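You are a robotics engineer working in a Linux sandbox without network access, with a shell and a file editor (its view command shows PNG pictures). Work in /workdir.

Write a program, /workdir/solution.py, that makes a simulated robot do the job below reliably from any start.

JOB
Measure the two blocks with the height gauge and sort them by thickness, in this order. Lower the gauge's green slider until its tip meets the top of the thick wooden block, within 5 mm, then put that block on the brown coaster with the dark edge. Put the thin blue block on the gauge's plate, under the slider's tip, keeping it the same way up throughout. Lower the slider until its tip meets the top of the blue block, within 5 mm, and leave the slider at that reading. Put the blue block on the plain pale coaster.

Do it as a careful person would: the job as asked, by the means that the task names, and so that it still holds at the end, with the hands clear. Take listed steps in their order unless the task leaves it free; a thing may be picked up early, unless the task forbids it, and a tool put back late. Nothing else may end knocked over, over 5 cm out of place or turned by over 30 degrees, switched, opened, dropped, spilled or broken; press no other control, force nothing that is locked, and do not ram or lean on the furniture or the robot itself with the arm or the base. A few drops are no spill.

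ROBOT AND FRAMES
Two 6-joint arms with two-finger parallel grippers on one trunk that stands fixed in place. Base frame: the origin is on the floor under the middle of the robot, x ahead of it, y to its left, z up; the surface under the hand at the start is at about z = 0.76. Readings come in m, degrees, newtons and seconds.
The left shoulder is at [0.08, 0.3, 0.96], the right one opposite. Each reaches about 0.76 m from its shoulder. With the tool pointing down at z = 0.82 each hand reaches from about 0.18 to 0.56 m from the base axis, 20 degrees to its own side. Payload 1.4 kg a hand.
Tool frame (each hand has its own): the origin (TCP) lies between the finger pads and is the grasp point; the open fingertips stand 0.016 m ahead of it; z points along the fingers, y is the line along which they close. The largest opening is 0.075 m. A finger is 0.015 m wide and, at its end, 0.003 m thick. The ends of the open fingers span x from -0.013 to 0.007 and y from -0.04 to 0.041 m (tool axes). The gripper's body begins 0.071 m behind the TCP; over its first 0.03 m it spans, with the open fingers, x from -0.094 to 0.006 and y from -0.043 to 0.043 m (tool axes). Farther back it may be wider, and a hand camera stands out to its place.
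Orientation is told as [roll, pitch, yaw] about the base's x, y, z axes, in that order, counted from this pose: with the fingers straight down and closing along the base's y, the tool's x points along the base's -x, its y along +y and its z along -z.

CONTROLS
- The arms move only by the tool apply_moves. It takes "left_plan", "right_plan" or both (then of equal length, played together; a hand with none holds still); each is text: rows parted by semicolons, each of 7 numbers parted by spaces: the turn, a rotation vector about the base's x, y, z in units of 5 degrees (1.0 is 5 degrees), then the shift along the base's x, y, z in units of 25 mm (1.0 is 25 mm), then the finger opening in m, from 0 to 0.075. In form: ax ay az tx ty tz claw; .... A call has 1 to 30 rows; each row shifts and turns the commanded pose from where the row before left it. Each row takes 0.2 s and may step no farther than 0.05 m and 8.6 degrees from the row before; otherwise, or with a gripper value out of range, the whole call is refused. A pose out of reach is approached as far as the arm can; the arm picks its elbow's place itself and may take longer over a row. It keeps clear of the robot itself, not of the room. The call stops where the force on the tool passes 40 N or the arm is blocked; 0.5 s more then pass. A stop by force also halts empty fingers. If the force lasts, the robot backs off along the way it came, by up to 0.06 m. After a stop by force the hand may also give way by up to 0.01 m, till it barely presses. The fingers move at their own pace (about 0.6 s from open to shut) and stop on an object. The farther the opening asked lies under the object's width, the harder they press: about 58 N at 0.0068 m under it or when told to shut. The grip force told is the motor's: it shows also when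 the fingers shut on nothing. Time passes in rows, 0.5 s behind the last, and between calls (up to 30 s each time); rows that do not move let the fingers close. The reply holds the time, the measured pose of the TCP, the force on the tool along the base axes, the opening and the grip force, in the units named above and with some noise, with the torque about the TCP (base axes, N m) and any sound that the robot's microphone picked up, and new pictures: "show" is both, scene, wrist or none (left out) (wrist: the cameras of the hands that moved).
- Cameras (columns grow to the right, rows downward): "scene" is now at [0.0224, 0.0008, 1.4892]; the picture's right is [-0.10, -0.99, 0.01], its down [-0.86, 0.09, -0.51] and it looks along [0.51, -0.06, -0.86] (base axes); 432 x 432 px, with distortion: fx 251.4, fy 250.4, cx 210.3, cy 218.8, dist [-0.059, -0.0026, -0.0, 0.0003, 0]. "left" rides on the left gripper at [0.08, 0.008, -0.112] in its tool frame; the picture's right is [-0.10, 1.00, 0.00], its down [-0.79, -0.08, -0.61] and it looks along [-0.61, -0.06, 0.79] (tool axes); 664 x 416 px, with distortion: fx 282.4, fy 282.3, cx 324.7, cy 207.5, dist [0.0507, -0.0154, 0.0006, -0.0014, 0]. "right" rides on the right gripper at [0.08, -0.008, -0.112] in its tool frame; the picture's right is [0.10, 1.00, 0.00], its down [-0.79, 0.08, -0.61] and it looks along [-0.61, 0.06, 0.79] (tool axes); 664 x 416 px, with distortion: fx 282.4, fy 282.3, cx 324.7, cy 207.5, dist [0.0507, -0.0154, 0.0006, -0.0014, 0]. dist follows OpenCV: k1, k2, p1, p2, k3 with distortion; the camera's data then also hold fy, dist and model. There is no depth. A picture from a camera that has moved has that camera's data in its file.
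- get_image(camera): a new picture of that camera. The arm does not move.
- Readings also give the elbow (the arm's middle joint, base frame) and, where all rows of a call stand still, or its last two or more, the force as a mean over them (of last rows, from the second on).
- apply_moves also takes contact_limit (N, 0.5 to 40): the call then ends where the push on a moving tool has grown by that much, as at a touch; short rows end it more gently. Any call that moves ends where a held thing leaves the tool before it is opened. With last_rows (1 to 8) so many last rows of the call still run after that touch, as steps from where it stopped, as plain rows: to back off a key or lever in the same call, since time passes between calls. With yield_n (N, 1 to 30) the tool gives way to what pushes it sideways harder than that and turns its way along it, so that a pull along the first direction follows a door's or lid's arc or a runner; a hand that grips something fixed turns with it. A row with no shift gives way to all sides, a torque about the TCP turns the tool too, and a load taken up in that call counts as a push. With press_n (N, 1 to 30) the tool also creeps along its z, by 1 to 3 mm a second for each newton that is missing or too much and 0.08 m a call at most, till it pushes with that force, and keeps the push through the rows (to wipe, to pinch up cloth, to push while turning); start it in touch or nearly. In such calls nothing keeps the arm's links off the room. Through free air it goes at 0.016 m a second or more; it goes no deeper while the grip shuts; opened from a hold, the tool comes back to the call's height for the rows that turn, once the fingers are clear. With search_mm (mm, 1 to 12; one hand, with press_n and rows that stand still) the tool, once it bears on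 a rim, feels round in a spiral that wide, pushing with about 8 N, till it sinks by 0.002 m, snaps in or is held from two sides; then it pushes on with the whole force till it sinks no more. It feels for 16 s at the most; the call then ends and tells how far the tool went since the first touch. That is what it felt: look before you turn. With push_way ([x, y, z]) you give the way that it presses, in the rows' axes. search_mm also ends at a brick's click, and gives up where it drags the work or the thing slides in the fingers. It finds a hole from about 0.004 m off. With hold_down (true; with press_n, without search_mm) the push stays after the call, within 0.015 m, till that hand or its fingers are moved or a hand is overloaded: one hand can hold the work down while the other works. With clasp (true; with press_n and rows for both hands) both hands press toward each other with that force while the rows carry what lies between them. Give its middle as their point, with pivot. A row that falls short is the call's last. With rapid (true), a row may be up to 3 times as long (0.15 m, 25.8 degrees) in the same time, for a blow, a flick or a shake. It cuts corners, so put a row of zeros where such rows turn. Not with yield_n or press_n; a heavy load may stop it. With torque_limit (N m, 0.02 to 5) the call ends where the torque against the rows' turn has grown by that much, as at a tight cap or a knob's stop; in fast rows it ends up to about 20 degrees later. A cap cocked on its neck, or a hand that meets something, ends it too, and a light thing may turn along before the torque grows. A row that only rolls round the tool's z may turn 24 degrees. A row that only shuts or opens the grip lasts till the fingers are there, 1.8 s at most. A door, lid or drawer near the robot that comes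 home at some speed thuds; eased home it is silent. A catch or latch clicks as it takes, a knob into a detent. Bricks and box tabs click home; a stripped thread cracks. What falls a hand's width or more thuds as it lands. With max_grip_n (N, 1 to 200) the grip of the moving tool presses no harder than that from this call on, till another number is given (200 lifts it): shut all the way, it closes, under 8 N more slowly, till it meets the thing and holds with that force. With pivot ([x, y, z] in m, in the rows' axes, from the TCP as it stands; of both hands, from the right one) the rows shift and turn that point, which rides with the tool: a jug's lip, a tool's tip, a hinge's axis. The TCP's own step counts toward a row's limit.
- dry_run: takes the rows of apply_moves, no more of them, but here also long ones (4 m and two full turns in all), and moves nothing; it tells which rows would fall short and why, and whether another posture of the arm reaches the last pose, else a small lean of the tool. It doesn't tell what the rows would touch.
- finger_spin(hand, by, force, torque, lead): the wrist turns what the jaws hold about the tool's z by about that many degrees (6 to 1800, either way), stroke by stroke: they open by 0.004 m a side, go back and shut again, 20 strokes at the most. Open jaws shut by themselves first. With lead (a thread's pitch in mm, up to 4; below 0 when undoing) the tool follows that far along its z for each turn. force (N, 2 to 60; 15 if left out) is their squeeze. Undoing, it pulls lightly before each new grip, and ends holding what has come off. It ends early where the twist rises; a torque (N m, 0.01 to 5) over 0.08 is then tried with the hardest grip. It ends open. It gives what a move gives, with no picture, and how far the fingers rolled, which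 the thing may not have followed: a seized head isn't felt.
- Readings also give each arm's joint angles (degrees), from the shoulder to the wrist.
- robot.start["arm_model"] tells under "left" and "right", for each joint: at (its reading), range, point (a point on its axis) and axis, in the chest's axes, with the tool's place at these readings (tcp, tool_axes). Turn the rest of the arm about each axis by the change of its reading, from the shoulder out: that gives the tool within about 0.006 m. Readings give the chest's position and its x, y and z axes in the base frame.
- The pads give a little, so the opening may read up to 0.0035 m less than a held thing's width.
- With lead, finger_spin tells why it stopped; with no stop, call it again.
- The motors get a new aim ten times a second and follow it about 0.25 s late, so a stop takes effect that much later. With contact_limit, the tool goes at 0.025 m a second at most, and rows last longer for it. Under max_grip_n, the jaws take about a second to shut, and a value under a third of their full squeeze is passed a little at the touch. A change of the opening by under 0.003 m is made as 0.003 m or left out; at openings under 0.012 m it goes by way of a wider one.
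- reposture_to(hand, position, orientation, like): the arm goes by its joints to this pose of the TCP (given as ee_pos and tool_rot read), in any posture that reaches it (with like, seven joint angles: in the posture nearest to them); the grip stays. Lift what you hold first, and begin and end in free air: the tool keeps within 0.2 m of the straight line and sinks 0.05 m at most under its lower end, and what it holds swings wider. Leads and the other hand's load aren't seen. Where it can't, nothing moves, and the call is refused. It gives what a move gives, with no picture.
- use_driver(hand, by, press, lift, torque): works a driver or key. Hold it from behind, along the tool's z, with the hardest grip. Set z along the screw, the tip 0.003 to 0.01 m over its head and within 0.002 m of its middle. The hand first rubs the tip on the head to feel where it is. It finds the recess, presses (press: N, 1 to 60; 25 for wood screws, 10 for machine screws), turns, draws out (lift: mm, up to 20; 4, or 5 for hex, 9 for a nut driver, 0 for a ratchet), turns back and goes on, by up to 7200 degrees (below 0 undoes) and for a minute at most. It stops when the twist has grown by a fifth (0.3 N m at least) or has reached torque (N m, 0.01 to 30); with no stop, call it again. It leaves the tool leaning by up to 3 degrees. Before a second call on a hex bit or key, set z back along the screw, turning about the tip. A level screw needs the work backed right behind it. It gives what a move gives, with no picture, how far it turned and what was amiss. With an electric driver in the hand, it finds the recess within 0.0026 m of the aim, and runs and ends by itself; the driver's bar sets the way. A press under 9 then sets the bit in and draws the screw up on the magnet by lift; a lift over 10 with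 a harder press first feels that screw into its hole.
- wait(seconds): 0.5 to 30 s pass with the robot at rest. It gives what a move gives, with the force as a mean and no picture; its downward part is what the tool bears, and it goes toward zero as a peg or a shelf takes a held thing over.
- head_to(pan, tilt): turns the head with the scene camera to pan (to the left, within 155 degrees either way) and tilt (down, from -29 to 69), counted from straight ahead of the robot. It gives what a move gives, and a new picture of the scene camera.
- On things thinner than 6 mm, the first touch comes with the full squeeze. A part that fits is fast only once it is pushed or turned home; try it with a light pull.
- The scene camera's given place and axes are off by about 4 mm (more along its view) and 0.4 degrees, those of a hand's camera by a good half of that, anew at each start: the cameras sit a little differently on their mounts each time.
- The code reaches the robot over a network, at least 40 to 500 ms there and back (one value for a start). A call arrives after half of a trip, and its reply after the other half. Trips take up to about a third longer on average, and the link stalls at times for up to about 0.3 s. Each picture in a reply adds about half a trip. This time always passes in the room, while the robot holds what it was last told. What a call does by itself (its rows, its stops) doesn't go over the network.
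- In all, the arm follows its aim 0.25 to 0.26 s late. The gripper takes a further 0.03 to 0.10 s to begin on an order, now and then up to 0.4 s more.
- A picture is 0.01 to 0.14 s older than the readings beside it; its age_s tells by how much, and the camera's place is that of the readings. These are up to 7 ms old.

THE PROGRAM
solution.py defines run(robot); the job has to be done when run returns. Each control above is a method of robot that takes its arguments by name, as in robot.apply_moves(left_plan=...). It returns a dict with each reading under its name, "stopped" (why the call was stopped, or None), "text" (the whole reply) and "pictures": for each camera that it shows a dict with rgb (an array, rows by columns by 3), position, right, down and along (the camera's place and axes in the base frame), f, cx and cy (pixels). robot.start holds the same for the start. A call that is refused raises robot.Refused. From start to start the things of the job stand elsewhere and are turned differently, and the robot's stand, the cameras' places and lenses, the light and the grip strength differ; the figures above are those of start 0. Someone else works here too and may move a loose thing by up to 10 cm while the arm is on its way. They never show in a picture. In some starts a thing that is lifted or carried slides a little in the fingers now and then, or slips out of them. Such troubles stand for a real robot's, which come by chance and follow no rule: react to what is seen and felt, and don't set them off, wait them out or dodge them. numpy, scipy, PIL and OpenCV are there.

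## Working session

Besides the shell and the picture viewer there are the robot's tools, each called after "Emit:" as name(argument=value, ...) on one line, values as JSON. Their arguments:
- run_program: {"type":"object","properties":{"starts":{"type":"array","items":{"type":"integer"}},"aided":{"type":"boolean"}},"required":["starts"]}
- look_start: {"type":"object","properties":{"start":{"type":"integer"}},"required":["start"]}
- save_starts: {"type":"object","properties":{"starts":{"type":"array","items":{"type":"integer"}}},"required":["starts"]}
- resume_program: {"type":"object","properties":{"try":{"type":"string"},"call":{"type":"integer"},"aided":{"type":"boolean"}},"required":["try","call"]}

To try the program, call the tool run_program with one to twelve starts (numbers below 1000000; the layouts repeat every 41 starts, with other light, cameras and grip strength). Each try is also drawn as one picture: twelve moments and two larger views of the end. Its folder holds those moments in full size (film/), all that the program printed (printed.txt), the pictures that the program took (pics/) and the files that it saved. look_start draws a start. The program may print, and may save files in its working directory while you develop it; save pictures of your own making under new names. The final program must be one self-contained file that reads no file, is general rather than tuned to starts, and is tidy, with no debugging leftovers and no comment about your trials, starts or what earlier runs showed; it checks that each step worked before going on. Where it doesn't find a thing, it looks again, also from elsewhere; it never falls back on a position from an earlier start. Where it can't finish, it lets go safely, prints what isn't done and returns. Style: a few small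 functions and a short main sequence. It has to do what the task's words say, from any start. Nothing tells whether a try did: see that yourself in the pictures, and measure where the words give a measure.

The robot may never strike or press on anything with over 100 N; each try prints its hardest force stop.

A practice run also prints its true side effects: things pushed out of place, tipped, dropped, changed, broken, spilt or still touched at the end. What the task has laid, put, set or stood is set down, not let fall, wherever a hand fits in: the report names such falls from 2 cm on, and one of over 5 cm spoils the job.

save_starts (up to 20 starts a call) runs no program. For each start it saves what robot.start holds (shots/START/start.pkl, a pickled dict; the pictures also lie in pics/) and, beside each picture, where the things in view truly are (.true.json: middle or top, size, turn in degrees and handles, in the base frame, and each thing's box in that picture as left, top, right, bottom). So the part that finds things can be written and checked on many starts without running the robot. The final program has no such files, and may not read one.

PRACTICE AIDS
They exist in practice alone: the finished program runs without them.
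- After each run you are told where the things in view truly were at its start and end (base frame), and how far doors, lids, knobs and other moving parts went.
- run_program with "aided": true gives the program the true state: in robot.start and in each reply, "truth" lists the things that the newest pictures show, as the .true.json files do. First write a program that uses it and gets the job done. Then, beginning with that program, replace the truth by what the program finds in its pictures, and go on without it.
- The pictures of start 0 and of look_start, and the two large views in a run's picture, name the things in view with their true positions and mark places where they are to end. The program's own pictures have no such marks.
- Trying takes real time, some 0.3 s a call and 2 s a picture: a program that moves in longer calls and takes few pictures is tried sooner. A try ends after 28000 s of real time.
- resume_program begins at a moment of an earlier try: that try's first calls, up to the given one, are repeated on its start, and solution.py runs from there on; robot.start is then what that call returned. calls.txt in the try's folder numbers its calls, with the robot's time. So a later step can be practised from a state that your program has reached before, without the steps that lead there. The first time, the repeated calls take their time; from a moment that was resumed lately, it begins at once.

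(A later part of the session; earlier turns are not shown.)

```bash
cd /workdir; wc -l src/*.py; cat src/a_geometry.py; cat src/c_plan.py
```

```text
  155 src/a_geometry.py
  188 src/b_vision.py
  251 src/c_plan.py
  111 src/d_arm.py
  311 src/e_job.py
   74 src/z_dev.py
 1090 total
"""Measure two blocks with a height gauge and sort them onto their coasters.

The things are known by shape and colour only; their places come from the pictures.
Poses are 4 x 4 matrices in the base frame, lengths are in m.
"""
from collections import namedtuple
from contextlib import suppress

import cv2
import numpy as np
from scipy.ndimage import map_coordinates
from scipy.spatial.transform import Rotation

rng = np.random.default_rng(0)
inv = np.linalg.inv
norm = np.linalg.norm


class Trouble(Exception):
    """A step did not go as planned; the robot may let go, look again and retry."""


# ---------------------------------------------------------------- geometry

def shift(x=0.0, y=0.0, z=0.0):
    pose = np.tile(np.eye(4), np.broadcast(x, y, z).shape + (1, 1))
    pose[..., 0, 3], pose[..., 1, 3], pose[..., 2, 3] = x, y, z
    return pose


def spin(vectors):
    """Poses that turn by rotation vectors (radians)."""
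    pose = shift(np.zeros(np.shape(vectors)[:-1]))
    matrices = Rotation.from_rotvec(np.reshape(vectors, (-1, 3))).as_matrix()
    pose[..., :3, :3] = matrices.reshape(pose[..., :3, :3].shape)
    return pose


def turn(axis, degrees):
    return spin(np.radians(degrees)[..., None] * np.eye(3)["xyz".index(axis)])


def nudged(pose, step):
    """The pose shifted by step[:3] and turned about its own origin by step[3:], in base axes."""
    result = spin(step[..., 3:]) @ pose
    result[..., :3, 3] = pose[..., :3, 3] + step[..., :3]
    return result


def difference(a, b):
    """The step that nudges pose a into pose b."""
    turned = b[..., :3, :3] @ np.swapaxes(a[..., :3, :3], -1, -2)
    vectors = Rotation.from_matrix(turned.reshape(-1, 3, 3)).as_rotvec()
    return np.concatenate([b[..., :3, 3] - a[..., :3, 3], vectors.reshape(turned.shape[:-1])], -1)


def transform(pose, points):
    return points @ np.swapaxes(pose[..., :3, :3], -1, -2) + pose[..., None, :3, 3]


def heading(pose):
    return np.degrees(np.arctan2(pose[..., 1, 0], pose[..., 0, 0]))


def apart(a, b):
    return norm(a[..., :2, 3] - b[..., :2, 3], axis=-1)


def grid(*axes):
    return [values.ravel() for values in np.meshgrid(*axes, indexing="ij")]


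def anneal(cost, start, spread, count, rounds):
    """Random search: keep the best tenth and scatter round it, closer each round."""
    best = np.atleast_2d(start)
    for k in range(rounds):
        scatter = rng.normal(size=(count, len(spread))) * spread * 0.6 ** k
        tried = np.vstack([best, best[rng.integers(len(best), size=count)] + scatter])
        best = tried[np.argsort(cost(tried, k))[:max(count // 25, 3)]]
    return best[0]


# ---------------------------------------------------------------- the things

# The step in (brightness, red, blue) from outside an outline to inside it, and a weight for any step.
GREEN, BLUE, GREY = (0, -2.5, 0, 0), (0, -1.2, 1.2, 0), (0, -1.5, 1.5, 1)
DARK, LIGHT, PALE = (-4, 0, 0, 0), (4, 0, 0, 0), (3, -4, 0, 0)
WOOD, ANY = (0, 1.5, -1.5, 2.5), (0, 0, 0, 3)


class Part:
    """A box, or a cylinder round the given axis, in the frame of its thing."""

    def __init__(self, x, y, z, tone=ANY, axis=None, bevel=0.0):
        self.centre, self.half = np.mean([x, y, z], 1), np.ptp([x, y, z], axis=1) / 2
        self.tone, self.axis, self.bevel = tone, axis, bevel

    def distance(self, points):
        offsets = [np.abs(points[..., k] - self.centre[k]) for k in range(3)]
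        if self.axis is not None:
            offsets[self.axis - 1] = np.hypot(offsets[self.axis - 1], offsets[self.axis - 2])
        x, y, z = (offset - half for offset, half in zip(offsets, self.half))
        return np.maximum(np.maximum(x, y), z)

    def hides(self, eye, points):
        rays = eye - points + 1e-9
        ends = [(self.centre + side * (self.half - 0.0015 - self.bevel / 2) - points) / rays for side in (-1, 1)]
        enter, leave = np.minimum(*ends).max(-1), np.maximum(*ends).min(-1)
        return (enter < leave) & (leave > 0) & (enter < 1)

    def edges(self):
        """Rows of: a point on an edge, the normals of its two faces, the tone, the bevel."""
        sides = 4 if self.axis is None else 24
        order = np.roll([0, 1, 2], 0 if self.axis is None else self.axis + 1)
        ring = lambda k, z=0: np.array([np.cos(2 * np.pi * k / sides), np.sin(2 * np.pi * k / sides), z])[order]
        size = (self.half - self.bevel) * np.array([*[1 / np.cos(np.pi / sides)] * 2, 1])[order]
        up, rows = np.array([0, 0, 1.0])[order], []
        for k in range(sides):
            lines = [(ring(k - 0.5, z), ring(k + 0.5, z), z * up) for z in (-1, 1)]
            for a, b, normal in lines + [(ring(k + 0.5, -1), ring(k + 0.5, 1), ring(k + 1))]:
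                count = int(np.ceil(norm((b - a) * size) / 0.007))
                rows += [[*(self.centre + (a + (b - a) * (i + 0.5) / count) * size), *ring(k), *normal,
                          *self.tone, self.bevel] for i in range(count)]
        return np.array(rows)


def disc(radius, z, tone=ANY):
    return Part((-radius, radius), (-radius, radius), z, tone, axis=2)


BENCH, PLATE = 0.76, 0.035
HEIGHT = {"wood": 0.095, "blue": 0.016, "brown": 0.010, "pale": 0.008}
WIDTH = {"wood": 0.045, "blue": 0.042, "slider": 0.020}
RADIUS = {"brown": 0.050, "pale": 0.045}
SYMMETRY = {"gauge": 360, "wood": 180, "blue": 90, "brown": 1, "pale": 1}
# The gauge's origin is under its tip and x points to the column; the slider's origin is the tip.
SHAPES = {
    "gauge": [Part((-0.075, 0.145), (-0.08, 0.08), (0, PLATE), GREY, bevel=0.002),
              Part((0.085, 0.135), (-0.029, 0.029), (PLATE, 0.06), GREEN, bevel=0.006),
              Part((0.1055, 0.1155), (-0.012, 0.012), (0.055, 0.26))],
    "slider": [Part((0.088, 0.1205), (-0.0215, 0.0215), (0.0055, 0.0455), GREEN, bevel=0.002),
               Part((0.085, 0.105), (-0.052, -0.02), (0.0155, 0.0355), axis=1),
               Part((-0.01, 0.09), (-0.006, 0.006), (0.0135, 0.0235)),
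               disc(0.012, (0, 0.0135))],
    "blue": [Part((-0.021, 0.021), (-0.021, 0.021), (0, HEIGHT["blue"]), BLUE, bevel=0.0005)],
    "wood": [Part((-0.05, 0.05), (-0.0225, 0.0225), (0, HEIGHT["wood"]), WOOD, bevel=0.001)],
    "brown": [disc(RADIUS["brown"], (0, HEIGHT["brown"]), DARK), disc(0.043, (HEIGHT["brown"],) * 2, LIGHT)],
    "pale": [disc(RADIUS["pale"], (0, HEIGHT["pale"]), None), disc(RADIUS["pale"], (HEIGHT["pale"],) * 2, PALE)],
    "robot": [Part((-0.08, 0.16), (-0.41, 0.41), (0.6, 0.895)),
              Part((0, 0.12), (-0.36, -0.24), (0.89, 1.0)), Part((0, 0.12), (0.24, 0.36), (0.89, 1.0))],
}
EDGES = {name: np.vstack([part.edges() for part in parts if part.tone]) for name, parts in SHAPES.items()}
# In the gauge's frame: the bench, and room for the low and the tall things at its back.
SHAPES["bench"] = [Part((-2, 2), (-2, 2), (-1, 0)), Part((0.19, 2), (-2, 2), (-1, 0.005)),
                   Part((0.26, 2), (-2, 2), (-1, 0.2))]


# ---------------------------------------------------------------- planning

SIDES = {"left": 1, "right": -1}
DOWN = np.diag([-1.0, 1, -1, 1])
OPENING = {"wood": 0.075, "blue": 0.068, "slider": 0.045}
STAND_OFF = {"wood": 0.09, "blue": 0.065, "slider": 0.065}
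HOVER = {"wood": 0.025, "blue": 0.015}
BLOCKED = 100
# Along a finger: z, its least x and its thickness.
FINGER = np.array([(-0.068, -0.09, 0.026), (-0.05, -0.09, 0.024), (-0.036, -0.054, 0.018), (-0.022, -0.039, 0.013),
                   (-0.008, -0.025, 0.009), (0.005, -0.016, 0.005), (0.016, -0.011, 0.003)])


def pointing(azimuth, tilt):
    """The fingers lean from straight down toward the azimuth and close along a level line."""
    return turn("z", azimuth) @ turn("y", -np.asarray(tilt, float)) @ DOWN


def finger_points(opening, side):
    stations = [(z, np.interp(z, FINGER[:, 0], FINGER[:, 1]), np.interp(z, FINGER[:, 0], FINGER[:, 2]))
                for z in (0.016, 0.01, 0.004, -0.003, -0.01, -0.018, -0.027, -0.036, -0.043, -0.05, -0.062)]
    return np.array([(x, side * (opening / 2 + y), z) for z, least, thickness in stations
                     for x in np.linspace(least, 0.008, 2 + int((0.008 - least) / 0.016)) for y in (0, thickness)])


def hand_balls(opening):
    """Rows (x, y, z, radius) that cover the gripper and its camera; a margin grows toward the wrist."""
    balls = [(*point, 0) for side in (-1, 1) for point in finger_points(opening, side)]
    balls += [(x, y, -0.077, 0.007) for x in np.linspace(-0.087, 0, 7) for y in np.linspace(-0.038, 0.038, 7)]
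    balls += [(-0.045, 0, z, 0.03) for z in (-0.11, -0.135, -0.16)] + [(-0.083, 0, -0.095, 0.014)]
    balls += [(x, 0, -0.122, 0.011) for x in np.linspace(0, 0.087, 6)]
    camera = shift(0.087, 0, -0.122) @ turn("y", -38)
    balls += [(*point, 0) for point in transform(camera, np.transpose(grid(*np.outer([0.011, 0.019, 0.011], [-1, 1]))))]
    balls = np.array(balls)
    balls[:, 3] += 0.03 * np.maximum(norm(balls[:, :3], axis=1) - 0.04, 0)
    return balls


def base_of(side):
    return shift(0.06, 0.3 * SIDES[side])


def shoulder_of(side):
    return base_of(side)[:3, 3] + [0, 0, 0.96]


def posture(side, tools):
    """For tool poses: the degrees that each joint has left to its limit, and points along the arm."""
    shoulder, wrist = shoulder_of(side), (tools @ shift(-0.0445, 0, -0.1655))[:, :3, 3]
    outward = (wrist - shoulder) * [1, 1, 0]
    outward /= norm(outward, axis=1, keepdims=True)
    across, up = np.cross([0, 0, 1], outward), np.array([0, 0, 1.0])
    dot = lambda a, b: (a * b).sum(-1)
    direction = lambda angle: outward * np.sin(angle)[:, None] + up * np.cos(angle)[:, None]
    x, y, z = (tools[:, :3, k] for k in range(3))
    last = np.arctan2(-dot(z, outward), -z[:, 2]) + np.pi
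    span = wrist - 0.0743 * direction(last) - shoulder - 0.02 * outward
    length = norm(span, axis=1)
    bend = np.arccos(np.clip((length ** 2 - 0.264 ** 2 - 0.252 ** 2) / (2 * 0.264 * 0.252), -1, 1))
    upper = np.arctan2(dot(span, outward), span[:, 2]) - np.arctan2(0.252 * np.sin(bend), 0.264 + 0.252 * np.cos(bend))
    pivot = direction(last - np.pi / 2)
    slack = np.degrees([np.radians(140) - np.abs(np.arctan2(outward[:, 1], outward[:, 0])), upper + np.radians(85),
                        bend - np.radians(25) - 5 * np.maximum(length - 0.516, 0), np.radians(158) - bend,
                        np.radians(85) - np.abs(last - upper - bend + np.radians(-13.8)),
                        np.radians(75) - np.abs(np.arcsin(dot(z, across).clip(-1, 1))),
                        np.radians(112) - np.abs(np.arctan2(dot(y, pivot), -dot(x, pivot)))])
    elbow = shoulder + 0.02 * outward + 0.264 * direction(upper)
    knuckle = wrist - 0.0743 * direction(last)
    return slack, np.stack([wrist + 0.05 * pivot, wrist, knuckle, (knuckle + elbow) / 2, elbow], 1)


def crowding(points, radii, world, room):
    """A cost for each set of balls that grows near anything, earliest near the tall block; BLOCKED at a touch."""
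    cost = np.zeros(len(points))
    for name, pose in world.items():
        local, reach = transform(np.float32(inv(pose)), np.float32(points)), room + 0.012 * (name == "wood")
        for part in SHAPES[name]:
            gaps = part.distance(local) - radii
            for gap in (gaps[:, group].min(1, initial=1) for group in (radii == 0, radii > 0)):
                cost += np.exp(-gap.clip(-0.005) / reach) + BLOCKED * (gap < -0.001) * (1 - 50 * gap)
    return cost


def strain(side, tools, opening, world, load=np.zeros((0, 3)), room=0.005):
    """The cost of each tool pose: near a joint's limit, or near things with the hand, the arm or the load."""
    flat = tools.reshape(-1, 4, 4)
    slack, links = posture(side, flat)
    cost = (np.exp(-slack.clip(0) / 12) + BLOCKED * (slack < 0) * (1 - slack / 10)).sum(0)
    balls = np.vstack([hand_balls(opening), np.c_[load, np.zeros(len(load))]])
    reached = np.flatnonzero(cost < BLOCKED)
    for rows in np.split(reached, range(200, len(reached), 200)):
        points = np.concatenate([transform(flat[rows], balls[:, :3]), links[rows, :4]], 1)
        cost[rows] += crowding(points, np.float32(np.r_[balls[:, 3], [0.042] * 4]), world, room)
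    return cost.reshape(tools.shape[:-2])


def access(side, tools, name, world):
    """The cost of coming to each tool pose along the fingers, which are open for the named thing."""
    cost = strain(side, tools, OPENING[name], world)
    for back in STAND_OFF[name] * np.array([0.2, 0.45, 0.7, 1]):
        free = cost < BLOCKED
        cost[free] = np.maximum(cost[free], strain(side, tools[free] @ shift(z=-back), OPENING[name], world))
    return cost


def grips(name):
    """Tool poses in a block's frame for a grip from its -x end, and the cost of each for being less firm."""
    if name == "wood":
        tilt, ahead, depth = grid([-15, 0, 15, 30, 45, 60, 70], [-0.03, -0.02, -0.005, 0.02], [0.022, 0.036])
        tools, balls = shift(ahead, 0, HEIGHT[name] - depth) @ pointing(0, tilt), hand_balls(OPENING[name])
        fits = crowding(transform(tools, balls[:, :3]), balls[:, 3] * 2, {name: np.eye(4)}, 0.005) < BLOCKED
        return tools[fits], (0.3 * (ahead / 0.03) ** 2 + 0.4 * (depth < 0.03) + 0.3 * (tilt > 50))[fits]
    tilt, ahead = grid([-15, 0, 15, 30, 40, 47, 52, 57, 63], [-0.013, -0.007, 0, 0.008])
    tips = transform(pointing(0, tilt), np.array([(x, 0, 0.016) for x in (-0.003, 0.008)]))
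    return (shift(ahead - tips[:, :, 0].mean(1), 0, 0.004 - tips[:, :, 2].min(1)) @ pointing(0, tilt),
            0.3 * (ahead / 0.013) ** 2)


def slider_grips():
    """Tool poses in the slider's frame across its knob and, at a cost, across its steel arm."""
    about, lean, roll = grid(range(-30, 91, 15), range(-15, 76, 15), [0, 180])
    out = 0.044 + 0.008 * np.abs(np.sin(np.radians(lean)))
    knob = shift(0.095, -out, 0.0255) @ turn("y", -about) @ pointing(90, lean) @ turn("z", roll)
    tilt, roll, along = grid([0, 15, 30, 45, 60, 68], [0, 180], [0.03, 0.05])
    steel = shift(along, 0, 0.025) @ pointing(0, tilt) @ turn("z", roll)
    return np.concatenate([knob, steel]), np.r_[0.6 * (lean / 75) ** 2, np.full(len(steel), 2)]


def way_out(world, name, poses):
    """For each pose, the least shift away from the column after which the block can rise past the slider."""
    shifts = shift(*-np.outer(world["gauge"][:3, 0], np.arange(0, 0.12, 0.005)))
    risen = shift(z=HOVER[name]) @ shifts[:, None] @ poses
    gaps = SHAPES[name][0].distance(transform(inv(risen) @ world["slider"], EDGES["slider"][::3, :3]))
    return shifts[(gaps.min(-1) > 0.016).argmax(0)]


def block_points(name):
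    return EDGES[name][::2, :3]


def handling(side, world, name, poses, tools):
    """The cost of taking a block from, or setting it at, each of the poses with each of the grips."""
    others, outside, points = without(world, name), way_out(world, name, poses) @ poses, block_points(name)
    risen = shift(z=HOVER[name]) @ outside
    cost = access(side, poses[:, None] @ tools, name, others)
    for stage in outside, risen:
        free = cost < BLOCKED
        cost[free] += 0.3 * strain(side, (stage[:, None] @ tools)[free], WIDTH[name], others)
    return cost + (crowding(transform(risen, points), np.zeros(len(points)), others, 0.005)
                   + 10 * apart(poses, outside))[:, None]


def swing(side, a, b):
    """The turn of the hand against its arm between two sets of poses, in degrees."""
    against = lambda poses: heading(poses) - np.degrees(np.arctan2(*(poses - base_of(side))[:, 1::-1, 3].T))
    return np.abs((against(b) - against(a)[:, None] + 180) % 360 - 180)


def turned(pose, step=15):
    return pose @ turn("z", np.arange(0, 360, step))


def lay_bys(world, name):
    """Free places on the plate and on the bench where a block can stand for a new grip."""
    places = transform(world["gauge"], np.array([(-0.048, 0, 0), (-0.04, -0.052, 0), (-0.04, -0.15, 0), (0.07, -0.16, 0),
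                                                 (-0.04, -0.25, 0), (0.07, -0.27, 0), (0, -0.36, 0)]))
    poses = resting(world, name, places[:, 0], places[:, 1], np.full(len(places), heading(world["gauge"])))
    lying = [other for other in (*RADIUS, *WIDTH) if other not in (name, "slider")]
    return [pose for pose in poses if all(apart(pose, world[other]) > 0.085 for other in lying)]


def plan_carry(world, name, goal):
    """The arm and the grip for moving a block, and its pose at a lay-by if it needs a new grip on the way."""
    tools, looseness = grips(name)

    def costs(poses):
        return poses, {side: handling(side, world, name, poses, tools) for side in SIDES}

    def hop(start, end):
        swings = [swing(side, start[0], end[0])[..., None] for side in SIDES]
        return np.array([start[1][side][:, None] + end[1][side] + looseness + (turn / 150) ** 2 + BLOCKED * (turn > 135)
                         for side, turn in zip(SIDES, swings)])

    here, there = costs(turned(world[name], SYMMETRY[name])), costs(turned(goal))
    plans = [(hop(here, there), None)]
    if plans[0][0].min() > 3.5:
        for pose in lay_bys(world, name):
            between = costs(turned(pose))
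            onward = hop(between, there).min((0, 2, 3)).reshape(-1, SYMMETRY[name] // 15).min(0)
            plans.append((hop(here, between) + np.resize(onward, 24)[:, None] - 1, between[0]))
    cost, stops = min(plans, key=lambda plan: plan[0].min())
    if cost.min() >= BLOCKED:
        raise Trouble(f"no way found to move the {name} block")
    side, end, stop, grip = np.unravel_index(cost.argmin(), cost.shape)
    return list(SIDES)[side], inv(world[name]) @ here[0][end] @ tools[grip], None if stops is None else stops[stop]


def plan_slide(world, travel):
    """The arm and the grip for moving the slider up by the travel."""
    tools, penalty = slider_grips()
    stages = [dict(world, slider=shift(z=travel * share) @ world["slider"]) for share in (0, 0.5, 1)]
    cost = np.array([sum(access(side, stage["slider"] @ tools, "slider", stage) for stage in stages)
                     for side in SIDES]) + penalty
    if cost.min() >= BLOCKED:
        raise Trouble("no way found to the slider")
    side, grip = np.unravel_index(cost.argmin(), cost.shape)
    return list(SIDES)[side], tools[grip]


def sweep(side, start, end, shares):
    """Poses between two tool poses, going round the arm's base."""
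    ends = inv(base_of(side)) @ np.array([start, end])
    angles = np.degrees(np.arctan2(ends[:, 1, 3], ends[:, 0, 3]))
    first, last = turn("z", -angles) @ ends
    between = nudged(first, shares[:, None] * difference(first, last))
    return base_of(side) @ turn("z", angles[0] + shares * (angles[1] - angles[0])) @ between


def plan_route(side, start, end, opening, world, load=np.zeros((0, 3))):
    """Poses from start to end, bent away from whatever is near; a load is kept low."""
    def paths(bends, count):
        shares = np.linspace(0, 1, count)
        waves = np.sin(np.pi * np.outer(shares, [1, 2, 3]))
        return shift(*np.moveaxis(waves @ bends.reshape(-1, 3, 3), -1, 0)) @ sweep(side, start, end, shares)

    def cost(bends, _):
        poses = paths(bends, 22)
        rise = (poses[..., 2, 3] - max(start[2, 3], end[2, 3])).clip(0).max(1)
        return (strain(side, poses, opening, world, load, 0.012).mean(1)
                + 2 * norm(bends * np.repeat([1, 2, 3], 3), axis=1) + 20 * rise * (len(load) > 0))

    size = min(0.06, 0.3 * norm(difference(start, end)[:3]))
    for spread in (size, 2 * size):
        bends = anneal(cost, np.zeros(9), spread * np.repeat([1, 0.4, 0.2], 3), 30, 5)
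        poses = paths(bends, 60)[0]
        if strain(side, poses[4:-4], opening, world, load).max() < BLOCKED:
            return poses
    raise Trouble("no free route found")


def parking(side):
    return shift(0.2, 0.5 * SIDES[side], 1.02) @ pointing(55 * SIDES[side], 30)


def plan_view(side, world, point):
    """A roomy tool pose from which the hand's camera sees what is round the point."""
    azimuth, tilt, back = grid(range(0, 360, 15), [15, 30, 45], [0.16, 0.2])
    tools = shift(*point) @ pointing(azimuth, tilt) @ shift(0.025, 0, -back)
    return tools[(strain(side, tools, 0.075, world, room=0.03) + np.abs(tilt - 35) / 60 + 3 * back).argmin()]
```

```bash
cd /workdir; cat src/d_arm.py; cat src/e_job.py
```

```text
# ---------------------------------------------------------------- moving

SLOW, BRISK = 0.007, 0.025
UP = np.eye(6)[2]
SCATTER = np.repeat([0.002, 0.008], 3)


def faults(side, tools):
    """How each tool pose moves with a usual error of the arm's stand, of its hand and of each of its joints."""
    beside, wrist, knuckle, _, elbow = np.moveaxis(posture(side, tools)[1], 1, 0)
    shoulder, up = (np.tile(vector, (len(tools), 1)) for vector in (shoulder_of(side), UP[:3]))
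    across = np.cross(up, wrist - shoulder) / norm((wrist - shoulder)[:, :2], axis=1, keepdims=True)
    points = np.stack([shoulder, shoulder, elbow, knuckle, wrist, wrist], 2)
    axes = np.stack([up, across, across, across, (beside - wrist) / 0.05, tools[:, :3, 2]], 2)
    axes *= np.radians([1, 1, 1, 1.5, 1.5, 1.5])
    slopes = np.zeros((len(tools), 6, 12))
    slopes[:, :3, :3], slopes[:, :3, 3:6] = 0.009 * np.eye(3), 0.003 * tools[:, :3, :3]
    slopes[:, :3, 6:], slopes[:, 3:, 6:] = np.cross(axes, tools[:, :3, 3:] - points, axis=1), axes
    return slopes


class Arm:
    """One arm. Its true pose differs from the reading by an error that is learnt from the hand's camera."""

    def __init__(self, robot, side):
        self.robot, self.side, self.opening = robot, side, 0.075
        self.certainty, self.evidence, self.rest = np.eye(12), np.zeros(12), np.zeros(6)
        self.note(robot.start)

    def note(self, reply):
        angles = Rotation.from_euler("xyz", reply[self.side + "_tool_rot"], degrees=True)
        self.reading = shift(*reply[self.side + "_ee_pos"]) @ spin(angles.as_rotvec()) @ DOWN
        self.width = reply[self.side + "_gripper_width"]

    def errors(self, tools):
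        return faults(self.side, tools) @ np.linalg.solve(self.certainty, self.evidence) + self.rest

    @property
    def pose(self):
        return nudged(self.reading, self.errors(self.reading[None])[0])

    def doubt(self):
        slopes = faults(self.side, self.reading[None])[0]
        return np.sqrt(np.diag(slopes @ inv(self.certainty) @ slopes.T) + 3 * SCATTER ** 2)

    def learn(self, pose, weight):
        """Take this for the true pose, and with the given weight draw conclusions for other postures."""
        slopes, error = faults(self.side, self.reading[None])[0] / SCATTER[:, None], difference(self.reading, pose)
        self.certainty += weight * slopes.T @ slopes
        self.evidence += weight * slopes.T @ (error / SCATTER)
        self.rest += error - self.errors(self.reading[None])[0]

    def send(self, steps, **options):
        for first in range(0, len(steps), 30):
            rows = [[*np.degrees(step[3:]) / 5, *step[:3] / 0.025, self.opening] for step in steps[first:first + 30]]
            plan = ";".join(" ".join(f"{value:.4f}" for value in row) for row in rows)
            reply = self.robot.apply_moves(**{self.side + "_plan": plan}, **options)
            self.note(reply)
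            if reply["stopped"] or "out of reach" in reply["text"]:
                raise Trouble(reply["stopped"] or f"the {self.side} hand cannot reach there")
        return reply

    def shift_by(self, step, pace=SLOW):
        count = int(max(norm(step[:3]) / pace, norm(step[3:]) / 0.06)) + 1
        self.send(np.tile(step / count, (count, 1)))

    def travel(self, target, world, load=np.zeros((0, 3))):
        """Go to a pose round whatever is in the way, gently if there is a load."""
        poses = plan_route(self.side, self.pose, target, self.width, world, load)
        poses = nudged(poses, -self.errors(poses))
        steps, pace = difference(poses[:-1], poses[1:]), 2 * SLOW if len(load) else BRISK
        rows = np.cumsum(np.maximum(norm(steps[:, :3], axis=1) / pace, norm(steps[:, 3:], axis=1) / 0.07))
        poses = poses[[0, *np.flatnonzero(np.diff(rows.astype(int))) + 1, -1]]
        self.send(difference(poses[:-1], poses[1:]))

    def go(self, target, within, lead=0.025):
        """Move straight to a pose. The soft arm falls short, so correct it, but by no more than the lead in all."""
        step, added = difference(self.pose, target), np.zeros(6)
        for _ in range(6):
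            if norm(step[:3]) < within and norm(step[3:]) < 8 * within:
                return
            self.shift_by(step)
            step = difference(self.pose, target)
            if norm((added + step)[:3]) > lead:
                self.shift_by(-added)
                break
            added += step
        if norm(step[:3]) > within + 0.006:
            raise Trouble(f"the {self.side} hand is held up")

    def press_down(self, over, most, patience, ease):
        """Go down the plumb line through a pose till the hand stalls, then ease off; says whether it did stall."""
        top, sunk, still = self.pose[2, 3], 0.0, -3
        while still < patience and sunk < most:
            self.shift_by(difference(self.pose, over) * (1 - UP) * (still == 0) - 0.005 * UP, 0.004)
            before, sunk = sunk, top - self.pose[2, 3]
            still = still + 1 if sunk - before < 0.002 else 0
        self.shift_by(ease * UP)
        return sunk < most

    def set_fingers(self, opening):
        self.opening = opening
        self.send(np.zeros((1, 6)))

    def view(self):
        view = View(self.send(np.zeros((1, 6)), show="wrist")["pictures"][self.side])
        view.pose = self.pose @ inv(self.reading) @ view.pose
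        view.blank(transform(self.pose, np.transpose(grid([-0.094, 0.006], [-0.05, 0.05], [-0.071, -0.085]))), 4)
        return view


# ---------------------------------------------------------------- the job

SEEN, GLIMPSED = 0.42, 0.3
# Where a block belongs on each support.
SPOTS = {"gauge": shift(-0.005, 0, PLATE), "brown": shift(z=HEIGHT["brown"]), "pale": shift(z=HEIGHT["pale"])}
# For how many steps to press at a touch, and how far to ease off then. The wood's weight has the arm pulling up as it is.
TOUCH = {"wood": (3, 0.0), "blue": (3, 0.02), "slider": (4, 0.02)}
FIXED, UPRIGHT = np.zeros(6), 0.005 * UP
FLAT, PINCHED = np.array([0.004, 0.004, 0, 0, 0, 0.08]), np.repeat([0.001, 0.008], 3)


class Cell:
    """The robot and what it knows of the things on the bench."""

    def __init__(self, robot):
        self.robot, self.head = robot, robot.start["head pan, tilt"]
        self.arms = {side: Arm(robot, side) for side in SIDES}
        self.world = {"robot": np.eye(4)}
        self.held = self.grip = None
        view = View(robot.start["pictures"]["scene"])
        if self.find_gauge(view):
            self.find(view, "wood", self.world["gauge"], 0.13)

    # Looking

    def find(self, view, name, near, radius, enough=SEEN):
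        """Note where the picture shows a thing, if it does."""
        trial = dict(self.world)
        trial[name] = search(view, self.world, name, near, radius)
        refine(view, trial, {name: FLAT})
        score = view.match(name, trial[name][None], trial)[0][0]
        if score > enough:
            self.world[name] = trial[name]
        return score > enough

    def find_slider(self, view, leeway):
        """Note the slider's height where the picture shows it farther than the leeway from what is known."""
        world = self.world
        sliders = world["gauge"] @ shift(z=np.arange(PLATE, PLATE + 0.112, 0.001))
        scores = view.match("slider", sliders, without(world, "slider"))[0]
        seen = sliders[scores.argmax()]
        if "slider" not in world or scores.max() > SEEN and abs(seen - world["slider"])[2, 3] > leeway:
            world["slider"] = seen

    def find_gauge(self, view):
        world = self.world
        if not self.find(view, "gauge", world.get("gauge", shift(0.4, 0, BENCH)), 0.7):
            return False
        if "slider" in world:
            world["slider"] = world["gauge"] @ shift(z=world["slider"][2, 3] - BENCH)
        world["bench"] = world["gauge"]
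        self.find_slider(view, 0.01)
        return True

    def survey(self):
        """Find every thing with the head's camera: near where it was, then farther off and with the head turned."""
        missing, world = ["gauge", "wood", "blue", "brown", "pale"], self.world
        near = {"wood", *world}
        for pan, tilt in (0, 0), (0, 0), (-25, 0), (25, -10), (-50, -10), (50, -15):
            view = View(self.robot.head_to(pan=self.head[0] + pan, tilt=self.head[1] + tilt)["pictures"]["scene"])
            if "gauge" in missing and not self.find_gauge(view):
                continue
            missing = [name for name in missing if name != "gauge" and
                       not self.find(view, name, world.get(name, world["gauge"]), 0.13 if name in near else 0.6)]
            near = ()
            if not missing:
                return
        raise Trouble("not found: " + ", ".join(missing))

    def look(self, arm, *wanted):
        """Correct the arm's pose and the places of the things from its camera; says whether the wanted ones show."""
        view, world, spread = arm.view(), self.world, arm.doubt() * (1.5 if self.held == "wood" else 1)
        mount, names = inv(view.pose) @ arm.pose, list(without(world, "robot", "bench", self.held))
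        if self.held:
            self.find_load(view, arm.pose)
            view.blank(transform(world.pop(self.held), block_points(self.held)), 4)
        for side in -1, 1:
            view.blank(transform(arm.pose, finger_points(arm.width, side)), 8)
        step = -align(view, world, names, arm.pose, np.diag(spread))
        tool = nudged(arm.pose, step)
        view.pose = tool @ inv(mount)
        if "slider" in wanted:
            self.find_slider(view, 0.003)
        for name in without(dict.fromkeys(wanted), "gauge", "slider"):
            self.find(view, name, world[name], 0.03, GLIMPSED) or self.find(view, name, world[name], 0.13)
        spreads = {name: FLAT * (1 if name in wanted else 0.4) for name in names}
        refine(view, world, dict(spreads, camera=spread, gauge=FIXED, slider=UPRIGHT), tool, step)
        matches = {name: np.ravel(view.match(name, world[name][None], world)) for name in names}
        clearness = sum(score * share for score, share in matches.values() if score > GLIMPSED)
        arm.learn(view.pose @ mount, min(clearness, 1) ** 2 * (self.held != "wood"))
        if self.held:
            world[self.held] = arm.pose @ inv(self.grip)
            return all(score > GLIMPSED / 2 or share < 0.3 for score, share in map(matches.get, wanted))
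        return all(matches[name][0] > GLIMPSED for name in wanted)

    def find_load(self, view, tool):
        """See whether the block has slid down in the fingers or, if it is the heavy one, turned between them."""
        name, pads = self.held, tool[:3, 1]
        ways = np.array([UP, [*np.cross(pads, UP[:3]), 0, 0, 0], [*pads, 0, 0, 0], [0, 0, 0, *pads]])
        fits = []
        for sizes in (0.002, 0.002, 0.0015, 0), (0.016, 0.005, 0.0015, 0.08 * (name == "wood")):
            trial = {name: tool @ inv(self.grip)}
            trial[name] = nudged(tool, align(view, trial, [name], tool, np.diag(sizes) @ ways)) @ inv(self.grip)
            refine(view, trial, {name: PINCHED})
            fits.append((view.match(name, trial[name][None], trial)[0][0], trial[name]))
        (unmoved, _), (moved, pose) = fits
        if moved > unmoved + 0.12:
            self.grip = inv(pose) @ tool
        self.world[name] = tool @ inv(self.grip)

    def inspect(self, arm, *wanted):
        """Look at the gauge from close by."""
        middle = (self.world["gauge"] + self.world["slider"]) / 2 @ [0.02, 0, PLATE / 2, 1]
        arm.travel(plan_view(arm.side, self.world, middle[:3]), self.world)
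        if not self.look(arm, "gauge", "slider", *wanted):
            raise Trouble("the gauge does not look as expected")

    # Handling

    def aim(self, arm, name, grip):
        """The tool pose for a grip, after a new look at the thing."""
        if not self.look(arm, name):
            raise Trouble(f"{name} is no longer where it was")
        return self.world[name] @ grip

    def take(self, arm, name, grip):
        """Shut the fingers on a thing, with the grip given in the thing's frame."""
        back, target = shift(z=-STAND_OFF[name]), self.world[name] @ grip
        arm.set_fingers(OPENING[name])
        for _ in range(3):
            arm.travel(target @ back, self.world)
            target = self.aim(arm, name, grip)
            if norm(difference(arm.pose, target @ back)[:3]) < 0.02:
                break
        if access(arm.side, target[None], name, self.world)[0] >= BLOCKED:
            raise Trouble(f"no room to grip {name}")
        arm.go(target @ back @ shift(z=0.02), 0.006)
        before, target = target, self.aim(arm, name, grip)
        if apart(before, target) > 0.012:
            raise Trouble(f"{name} has moved")
        for short, within in (0.028, 0.006), (0.011, 0.006), (0, 0.003):
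            arm.go(target @ shift(z=-short), within)
        arm.set_fingers(0)
        if not 0.4 * WIDTH[name] < arm.width < WIDTH[name] + 0.004:
            raise Trouble(f"the fingers missed {name}")

    def let_go(self, arm, name):
        self.held, start = None, arm.pose
        arm.set_fingers(OPENING[name])
        for back in 0.015, 0.035, STAND_OFF[name]:
            arm.go(start @ shift(z=-back), 0.007, 0.05)

    def lift(self, arm, name):
        """Free the gripped block and raise it, farther if it is seen to have slid down."""
        floor, outside = self.world[name][2, 3], way_out(self.world, name, self.world[name][None])[0] @ arm.pose
        self.held, self.grip = name, inv(self.world[name]) @ arm.pose
        arm.go(outside, 0.006, 0.04)
        arm.go(shift(z=HOVER[name]) @ outside, 0.005, 0.07)
        self.look(arm)
        lowest = transform(self.world[name], block_points(name))[:, 2].min()
        arm.go(shift(z=max(floor + HOVER[name] - lowest, 0)) @ arm.pose, 0.008, 0.07)

    def deliver(self, arm, support, places):
        """Set the held block down at the handiest of the places, which are given in the support's frame."""
        world, name = self.world, self.held
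        for attempt in range(4):
            grip, poses = self.grip, world[support] @ places
            world[name] = arm.pose @ inv(grip)
            turns = swing(arm.side, world[name][None], poses)[0]
            cost = handling(arm.side, world, name, poses, grip[None])[:, 0] + BLOCKED * (turns > 135)
            cost += apart(poses, world[name]) * (100 if attempt else 4) + (turns / 20 if attempt else (turns / 150) ** 2)
            if cost.min() >= BLOCKED:
                raise Trouble(f"no room to set {name} down")
            pose = poses[cost.argmin()]
            out = way_out(world, name, pose[None])[0]
            hover = shift(z=HOVER[name]) @ out @ pose @ grip
            if attempt and apart(arm.pose, hover) < 0.02:
                break
            arm.travel(hover, without(world, name), transform(inv(grip), block_points(name)))
            if not self.look(arm, *{support} - {"bench"}):
                raise Trouble(f"{support} is no longer where it was")
        arm.go(hover, 0.006, 0.04)
        if not arm.press_down(hover, 0.055, *TOUCH[name]):
            raise Trouble(f"nothing bears {name}")
        arm.go(inv(out) @ arm.pose, 0.004, 0.04)
        world[name] = pose
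        self.let_go(arm, name)

    def unload(self, arm):
        """Get rid of what the fingers hold: at a lay-by, or else where it is."""
        if self.held and arm.width > 0.01:
            try:
                places = np.concatenate([turned(pose) for pose in lay_bys(self.world, self.held)])
                return self.deliver(arm, "bench", inv(self.world["bench"]) @ places)
            except Trouble:
                arm.press_down(arm.pose, 0.1, *TOUCH[self.held])
        self.let_go(arm, self.held or "blue")

    def move_slider(self, arm, grip, height):
        """Take the slider to a height; on its way down, until the tip meets something there."""
        self.take(arm, "slider", grip)
        travel, start = height - self.world["slider"][2, 3], arm.pose
        if travel > 0:
            arm.go(shift(z=travel) @ start, 0.006, 0.05)
        else:
            arm.shift_by(travel * UP, 0.005)
            arm.press_down(start, 0.035, *TOUCH["slider"])
        self.world["slider"] = shift(z=arm.pose[2, 3] - start[2, 3]) @ self.world["slider"]
        self.let_go(arm, "slider")

    def stand_aside(self):
        """Put down whatever is held, and park the arms where they hide nothing."""
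        for arm in self.arms.values():
            if arm.opening == 0:
                self.unload(arm)
            if apart(arm.pose, base_of(arm.side)) < 0.2 and not arm.evidence.any():
                arm.send([np.array([0.045, 0, 0.015, 0, 0, 0])])
            if apart(arm.pose, parking(arm.side)) > 0.04:
                try:
                    arm.travel(parking(arm.side), self.world)
                except Trouble:
                    arm.shift_by(difference(arm.pose, arm.pose @ shift(z=-0.03)))
                    raise

    # Judging

    def spot(self, goal):
        return self.world[goal] @ SPOTS[goal]

    def lies_on(self, name, goal, within=0.013):
        return apart(self.world[name], self.spot(goal)) < within

    def gap(self, name):
        """How far the tip is over the top of the block, were that on the plate."""
        return self.world["slider"][2, 3] - BENCH - PLATE - HEIGHT[name]


def keep_trying(cell, step, *arguments):
    """Survey the bench and work on a step until the step says that it is done."""
    for _ in range(8):
        try:
            cell.stand_aside()
            cell.survey()
            if step(cell, *arguments):
                return True
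        except (Trouble, cell.robot.Refused) as trouble:
            print("trying again:", trouble)
    return False


def put(cell, name, goal):
    """One go at moving a block to its goal; true if it is there already."""
    if cell.lies_on(name, goal):
        return True
    if goal == "gauge" and cell.gap(name) < 0.006:
        height = BENCH + PLATE + 0.104
        side, grip = plan_slide(cell.world, height - cell.world["slider"][2, 3])
        cell.inspect(cell.arms[side])
        cell.move_slider(cell.arms[side], grip, height)
        return False
    side, grip, lay_by = plan_carry(cell.world, name, cell.spot(goal))
    arm = cell.arms[side]
    if not arm.evidence.any():
        cell.inspect(arm)
    cell.take(arm, name, grip)
    cell.lift(arm, name)
    if lay_by is None:
        cell.deliver(arm, goal, turned(SPOTS[goal]))
    else:
        cell.deliver(arm, "bench", inv(cell.world["bench"]) @ lay_by[None])
    return False


def measure(cell, name):
    """One go at lowering the tip onto a block under it; true if the tip is then seen on the block."""
    if not put(cell, name, "gauge"):
        return False
    side, grip = plan_slide(cell.world, -cell.gap(name))
    arm = cell.arms[side]
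    cell.inspect(arm, name)
    if cell.lies_on(name, "gauge", 0.018):
        cell.move_slider(arm, grip, BENCH + PLATE + HEIGHT[name])
        cell.inspect(arm, name)
    return cell.lies_on(name, "gauge", 0.018) and abs(cell.gap(name)) < 0.003


def check(cell):
    """True if both blocks lie on their coasters and the slider has kept its reading; else one go at mending that."""
    if not (put(cell, "wood", "brown") and put(cell, "blue", "pale")):
        return False
    cell.inspect(cell.arms[plan_slide(cell.world, 0)[0]])
    if abs(cell.gap("blue")) < 0.004:
        return True
    keep_trying(cell, measure, "blue")
    return False


def run(robot):
    cell = Cell(robot)
    steps = [("measure the wooden block", measure, "wood"),
             ("put the wooden block on the brown coaster", put, "wood", "brown"),
             ("measure the blue block", measure, "blue"),
             ("put the blue block on the pale coaster", put, "blue", "pale"),
             ("see that the blocks and the slider have stayed in place", check)]
    while steps and keep_trying(cell, *steps[0][1:]):
        steps.pop(0)
    with suppress(Trouble, robot.Refused):
        cell.stand_aside()
    print("not done: " + "; ".join(step[0] for step in steps) if steps else "done")
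```

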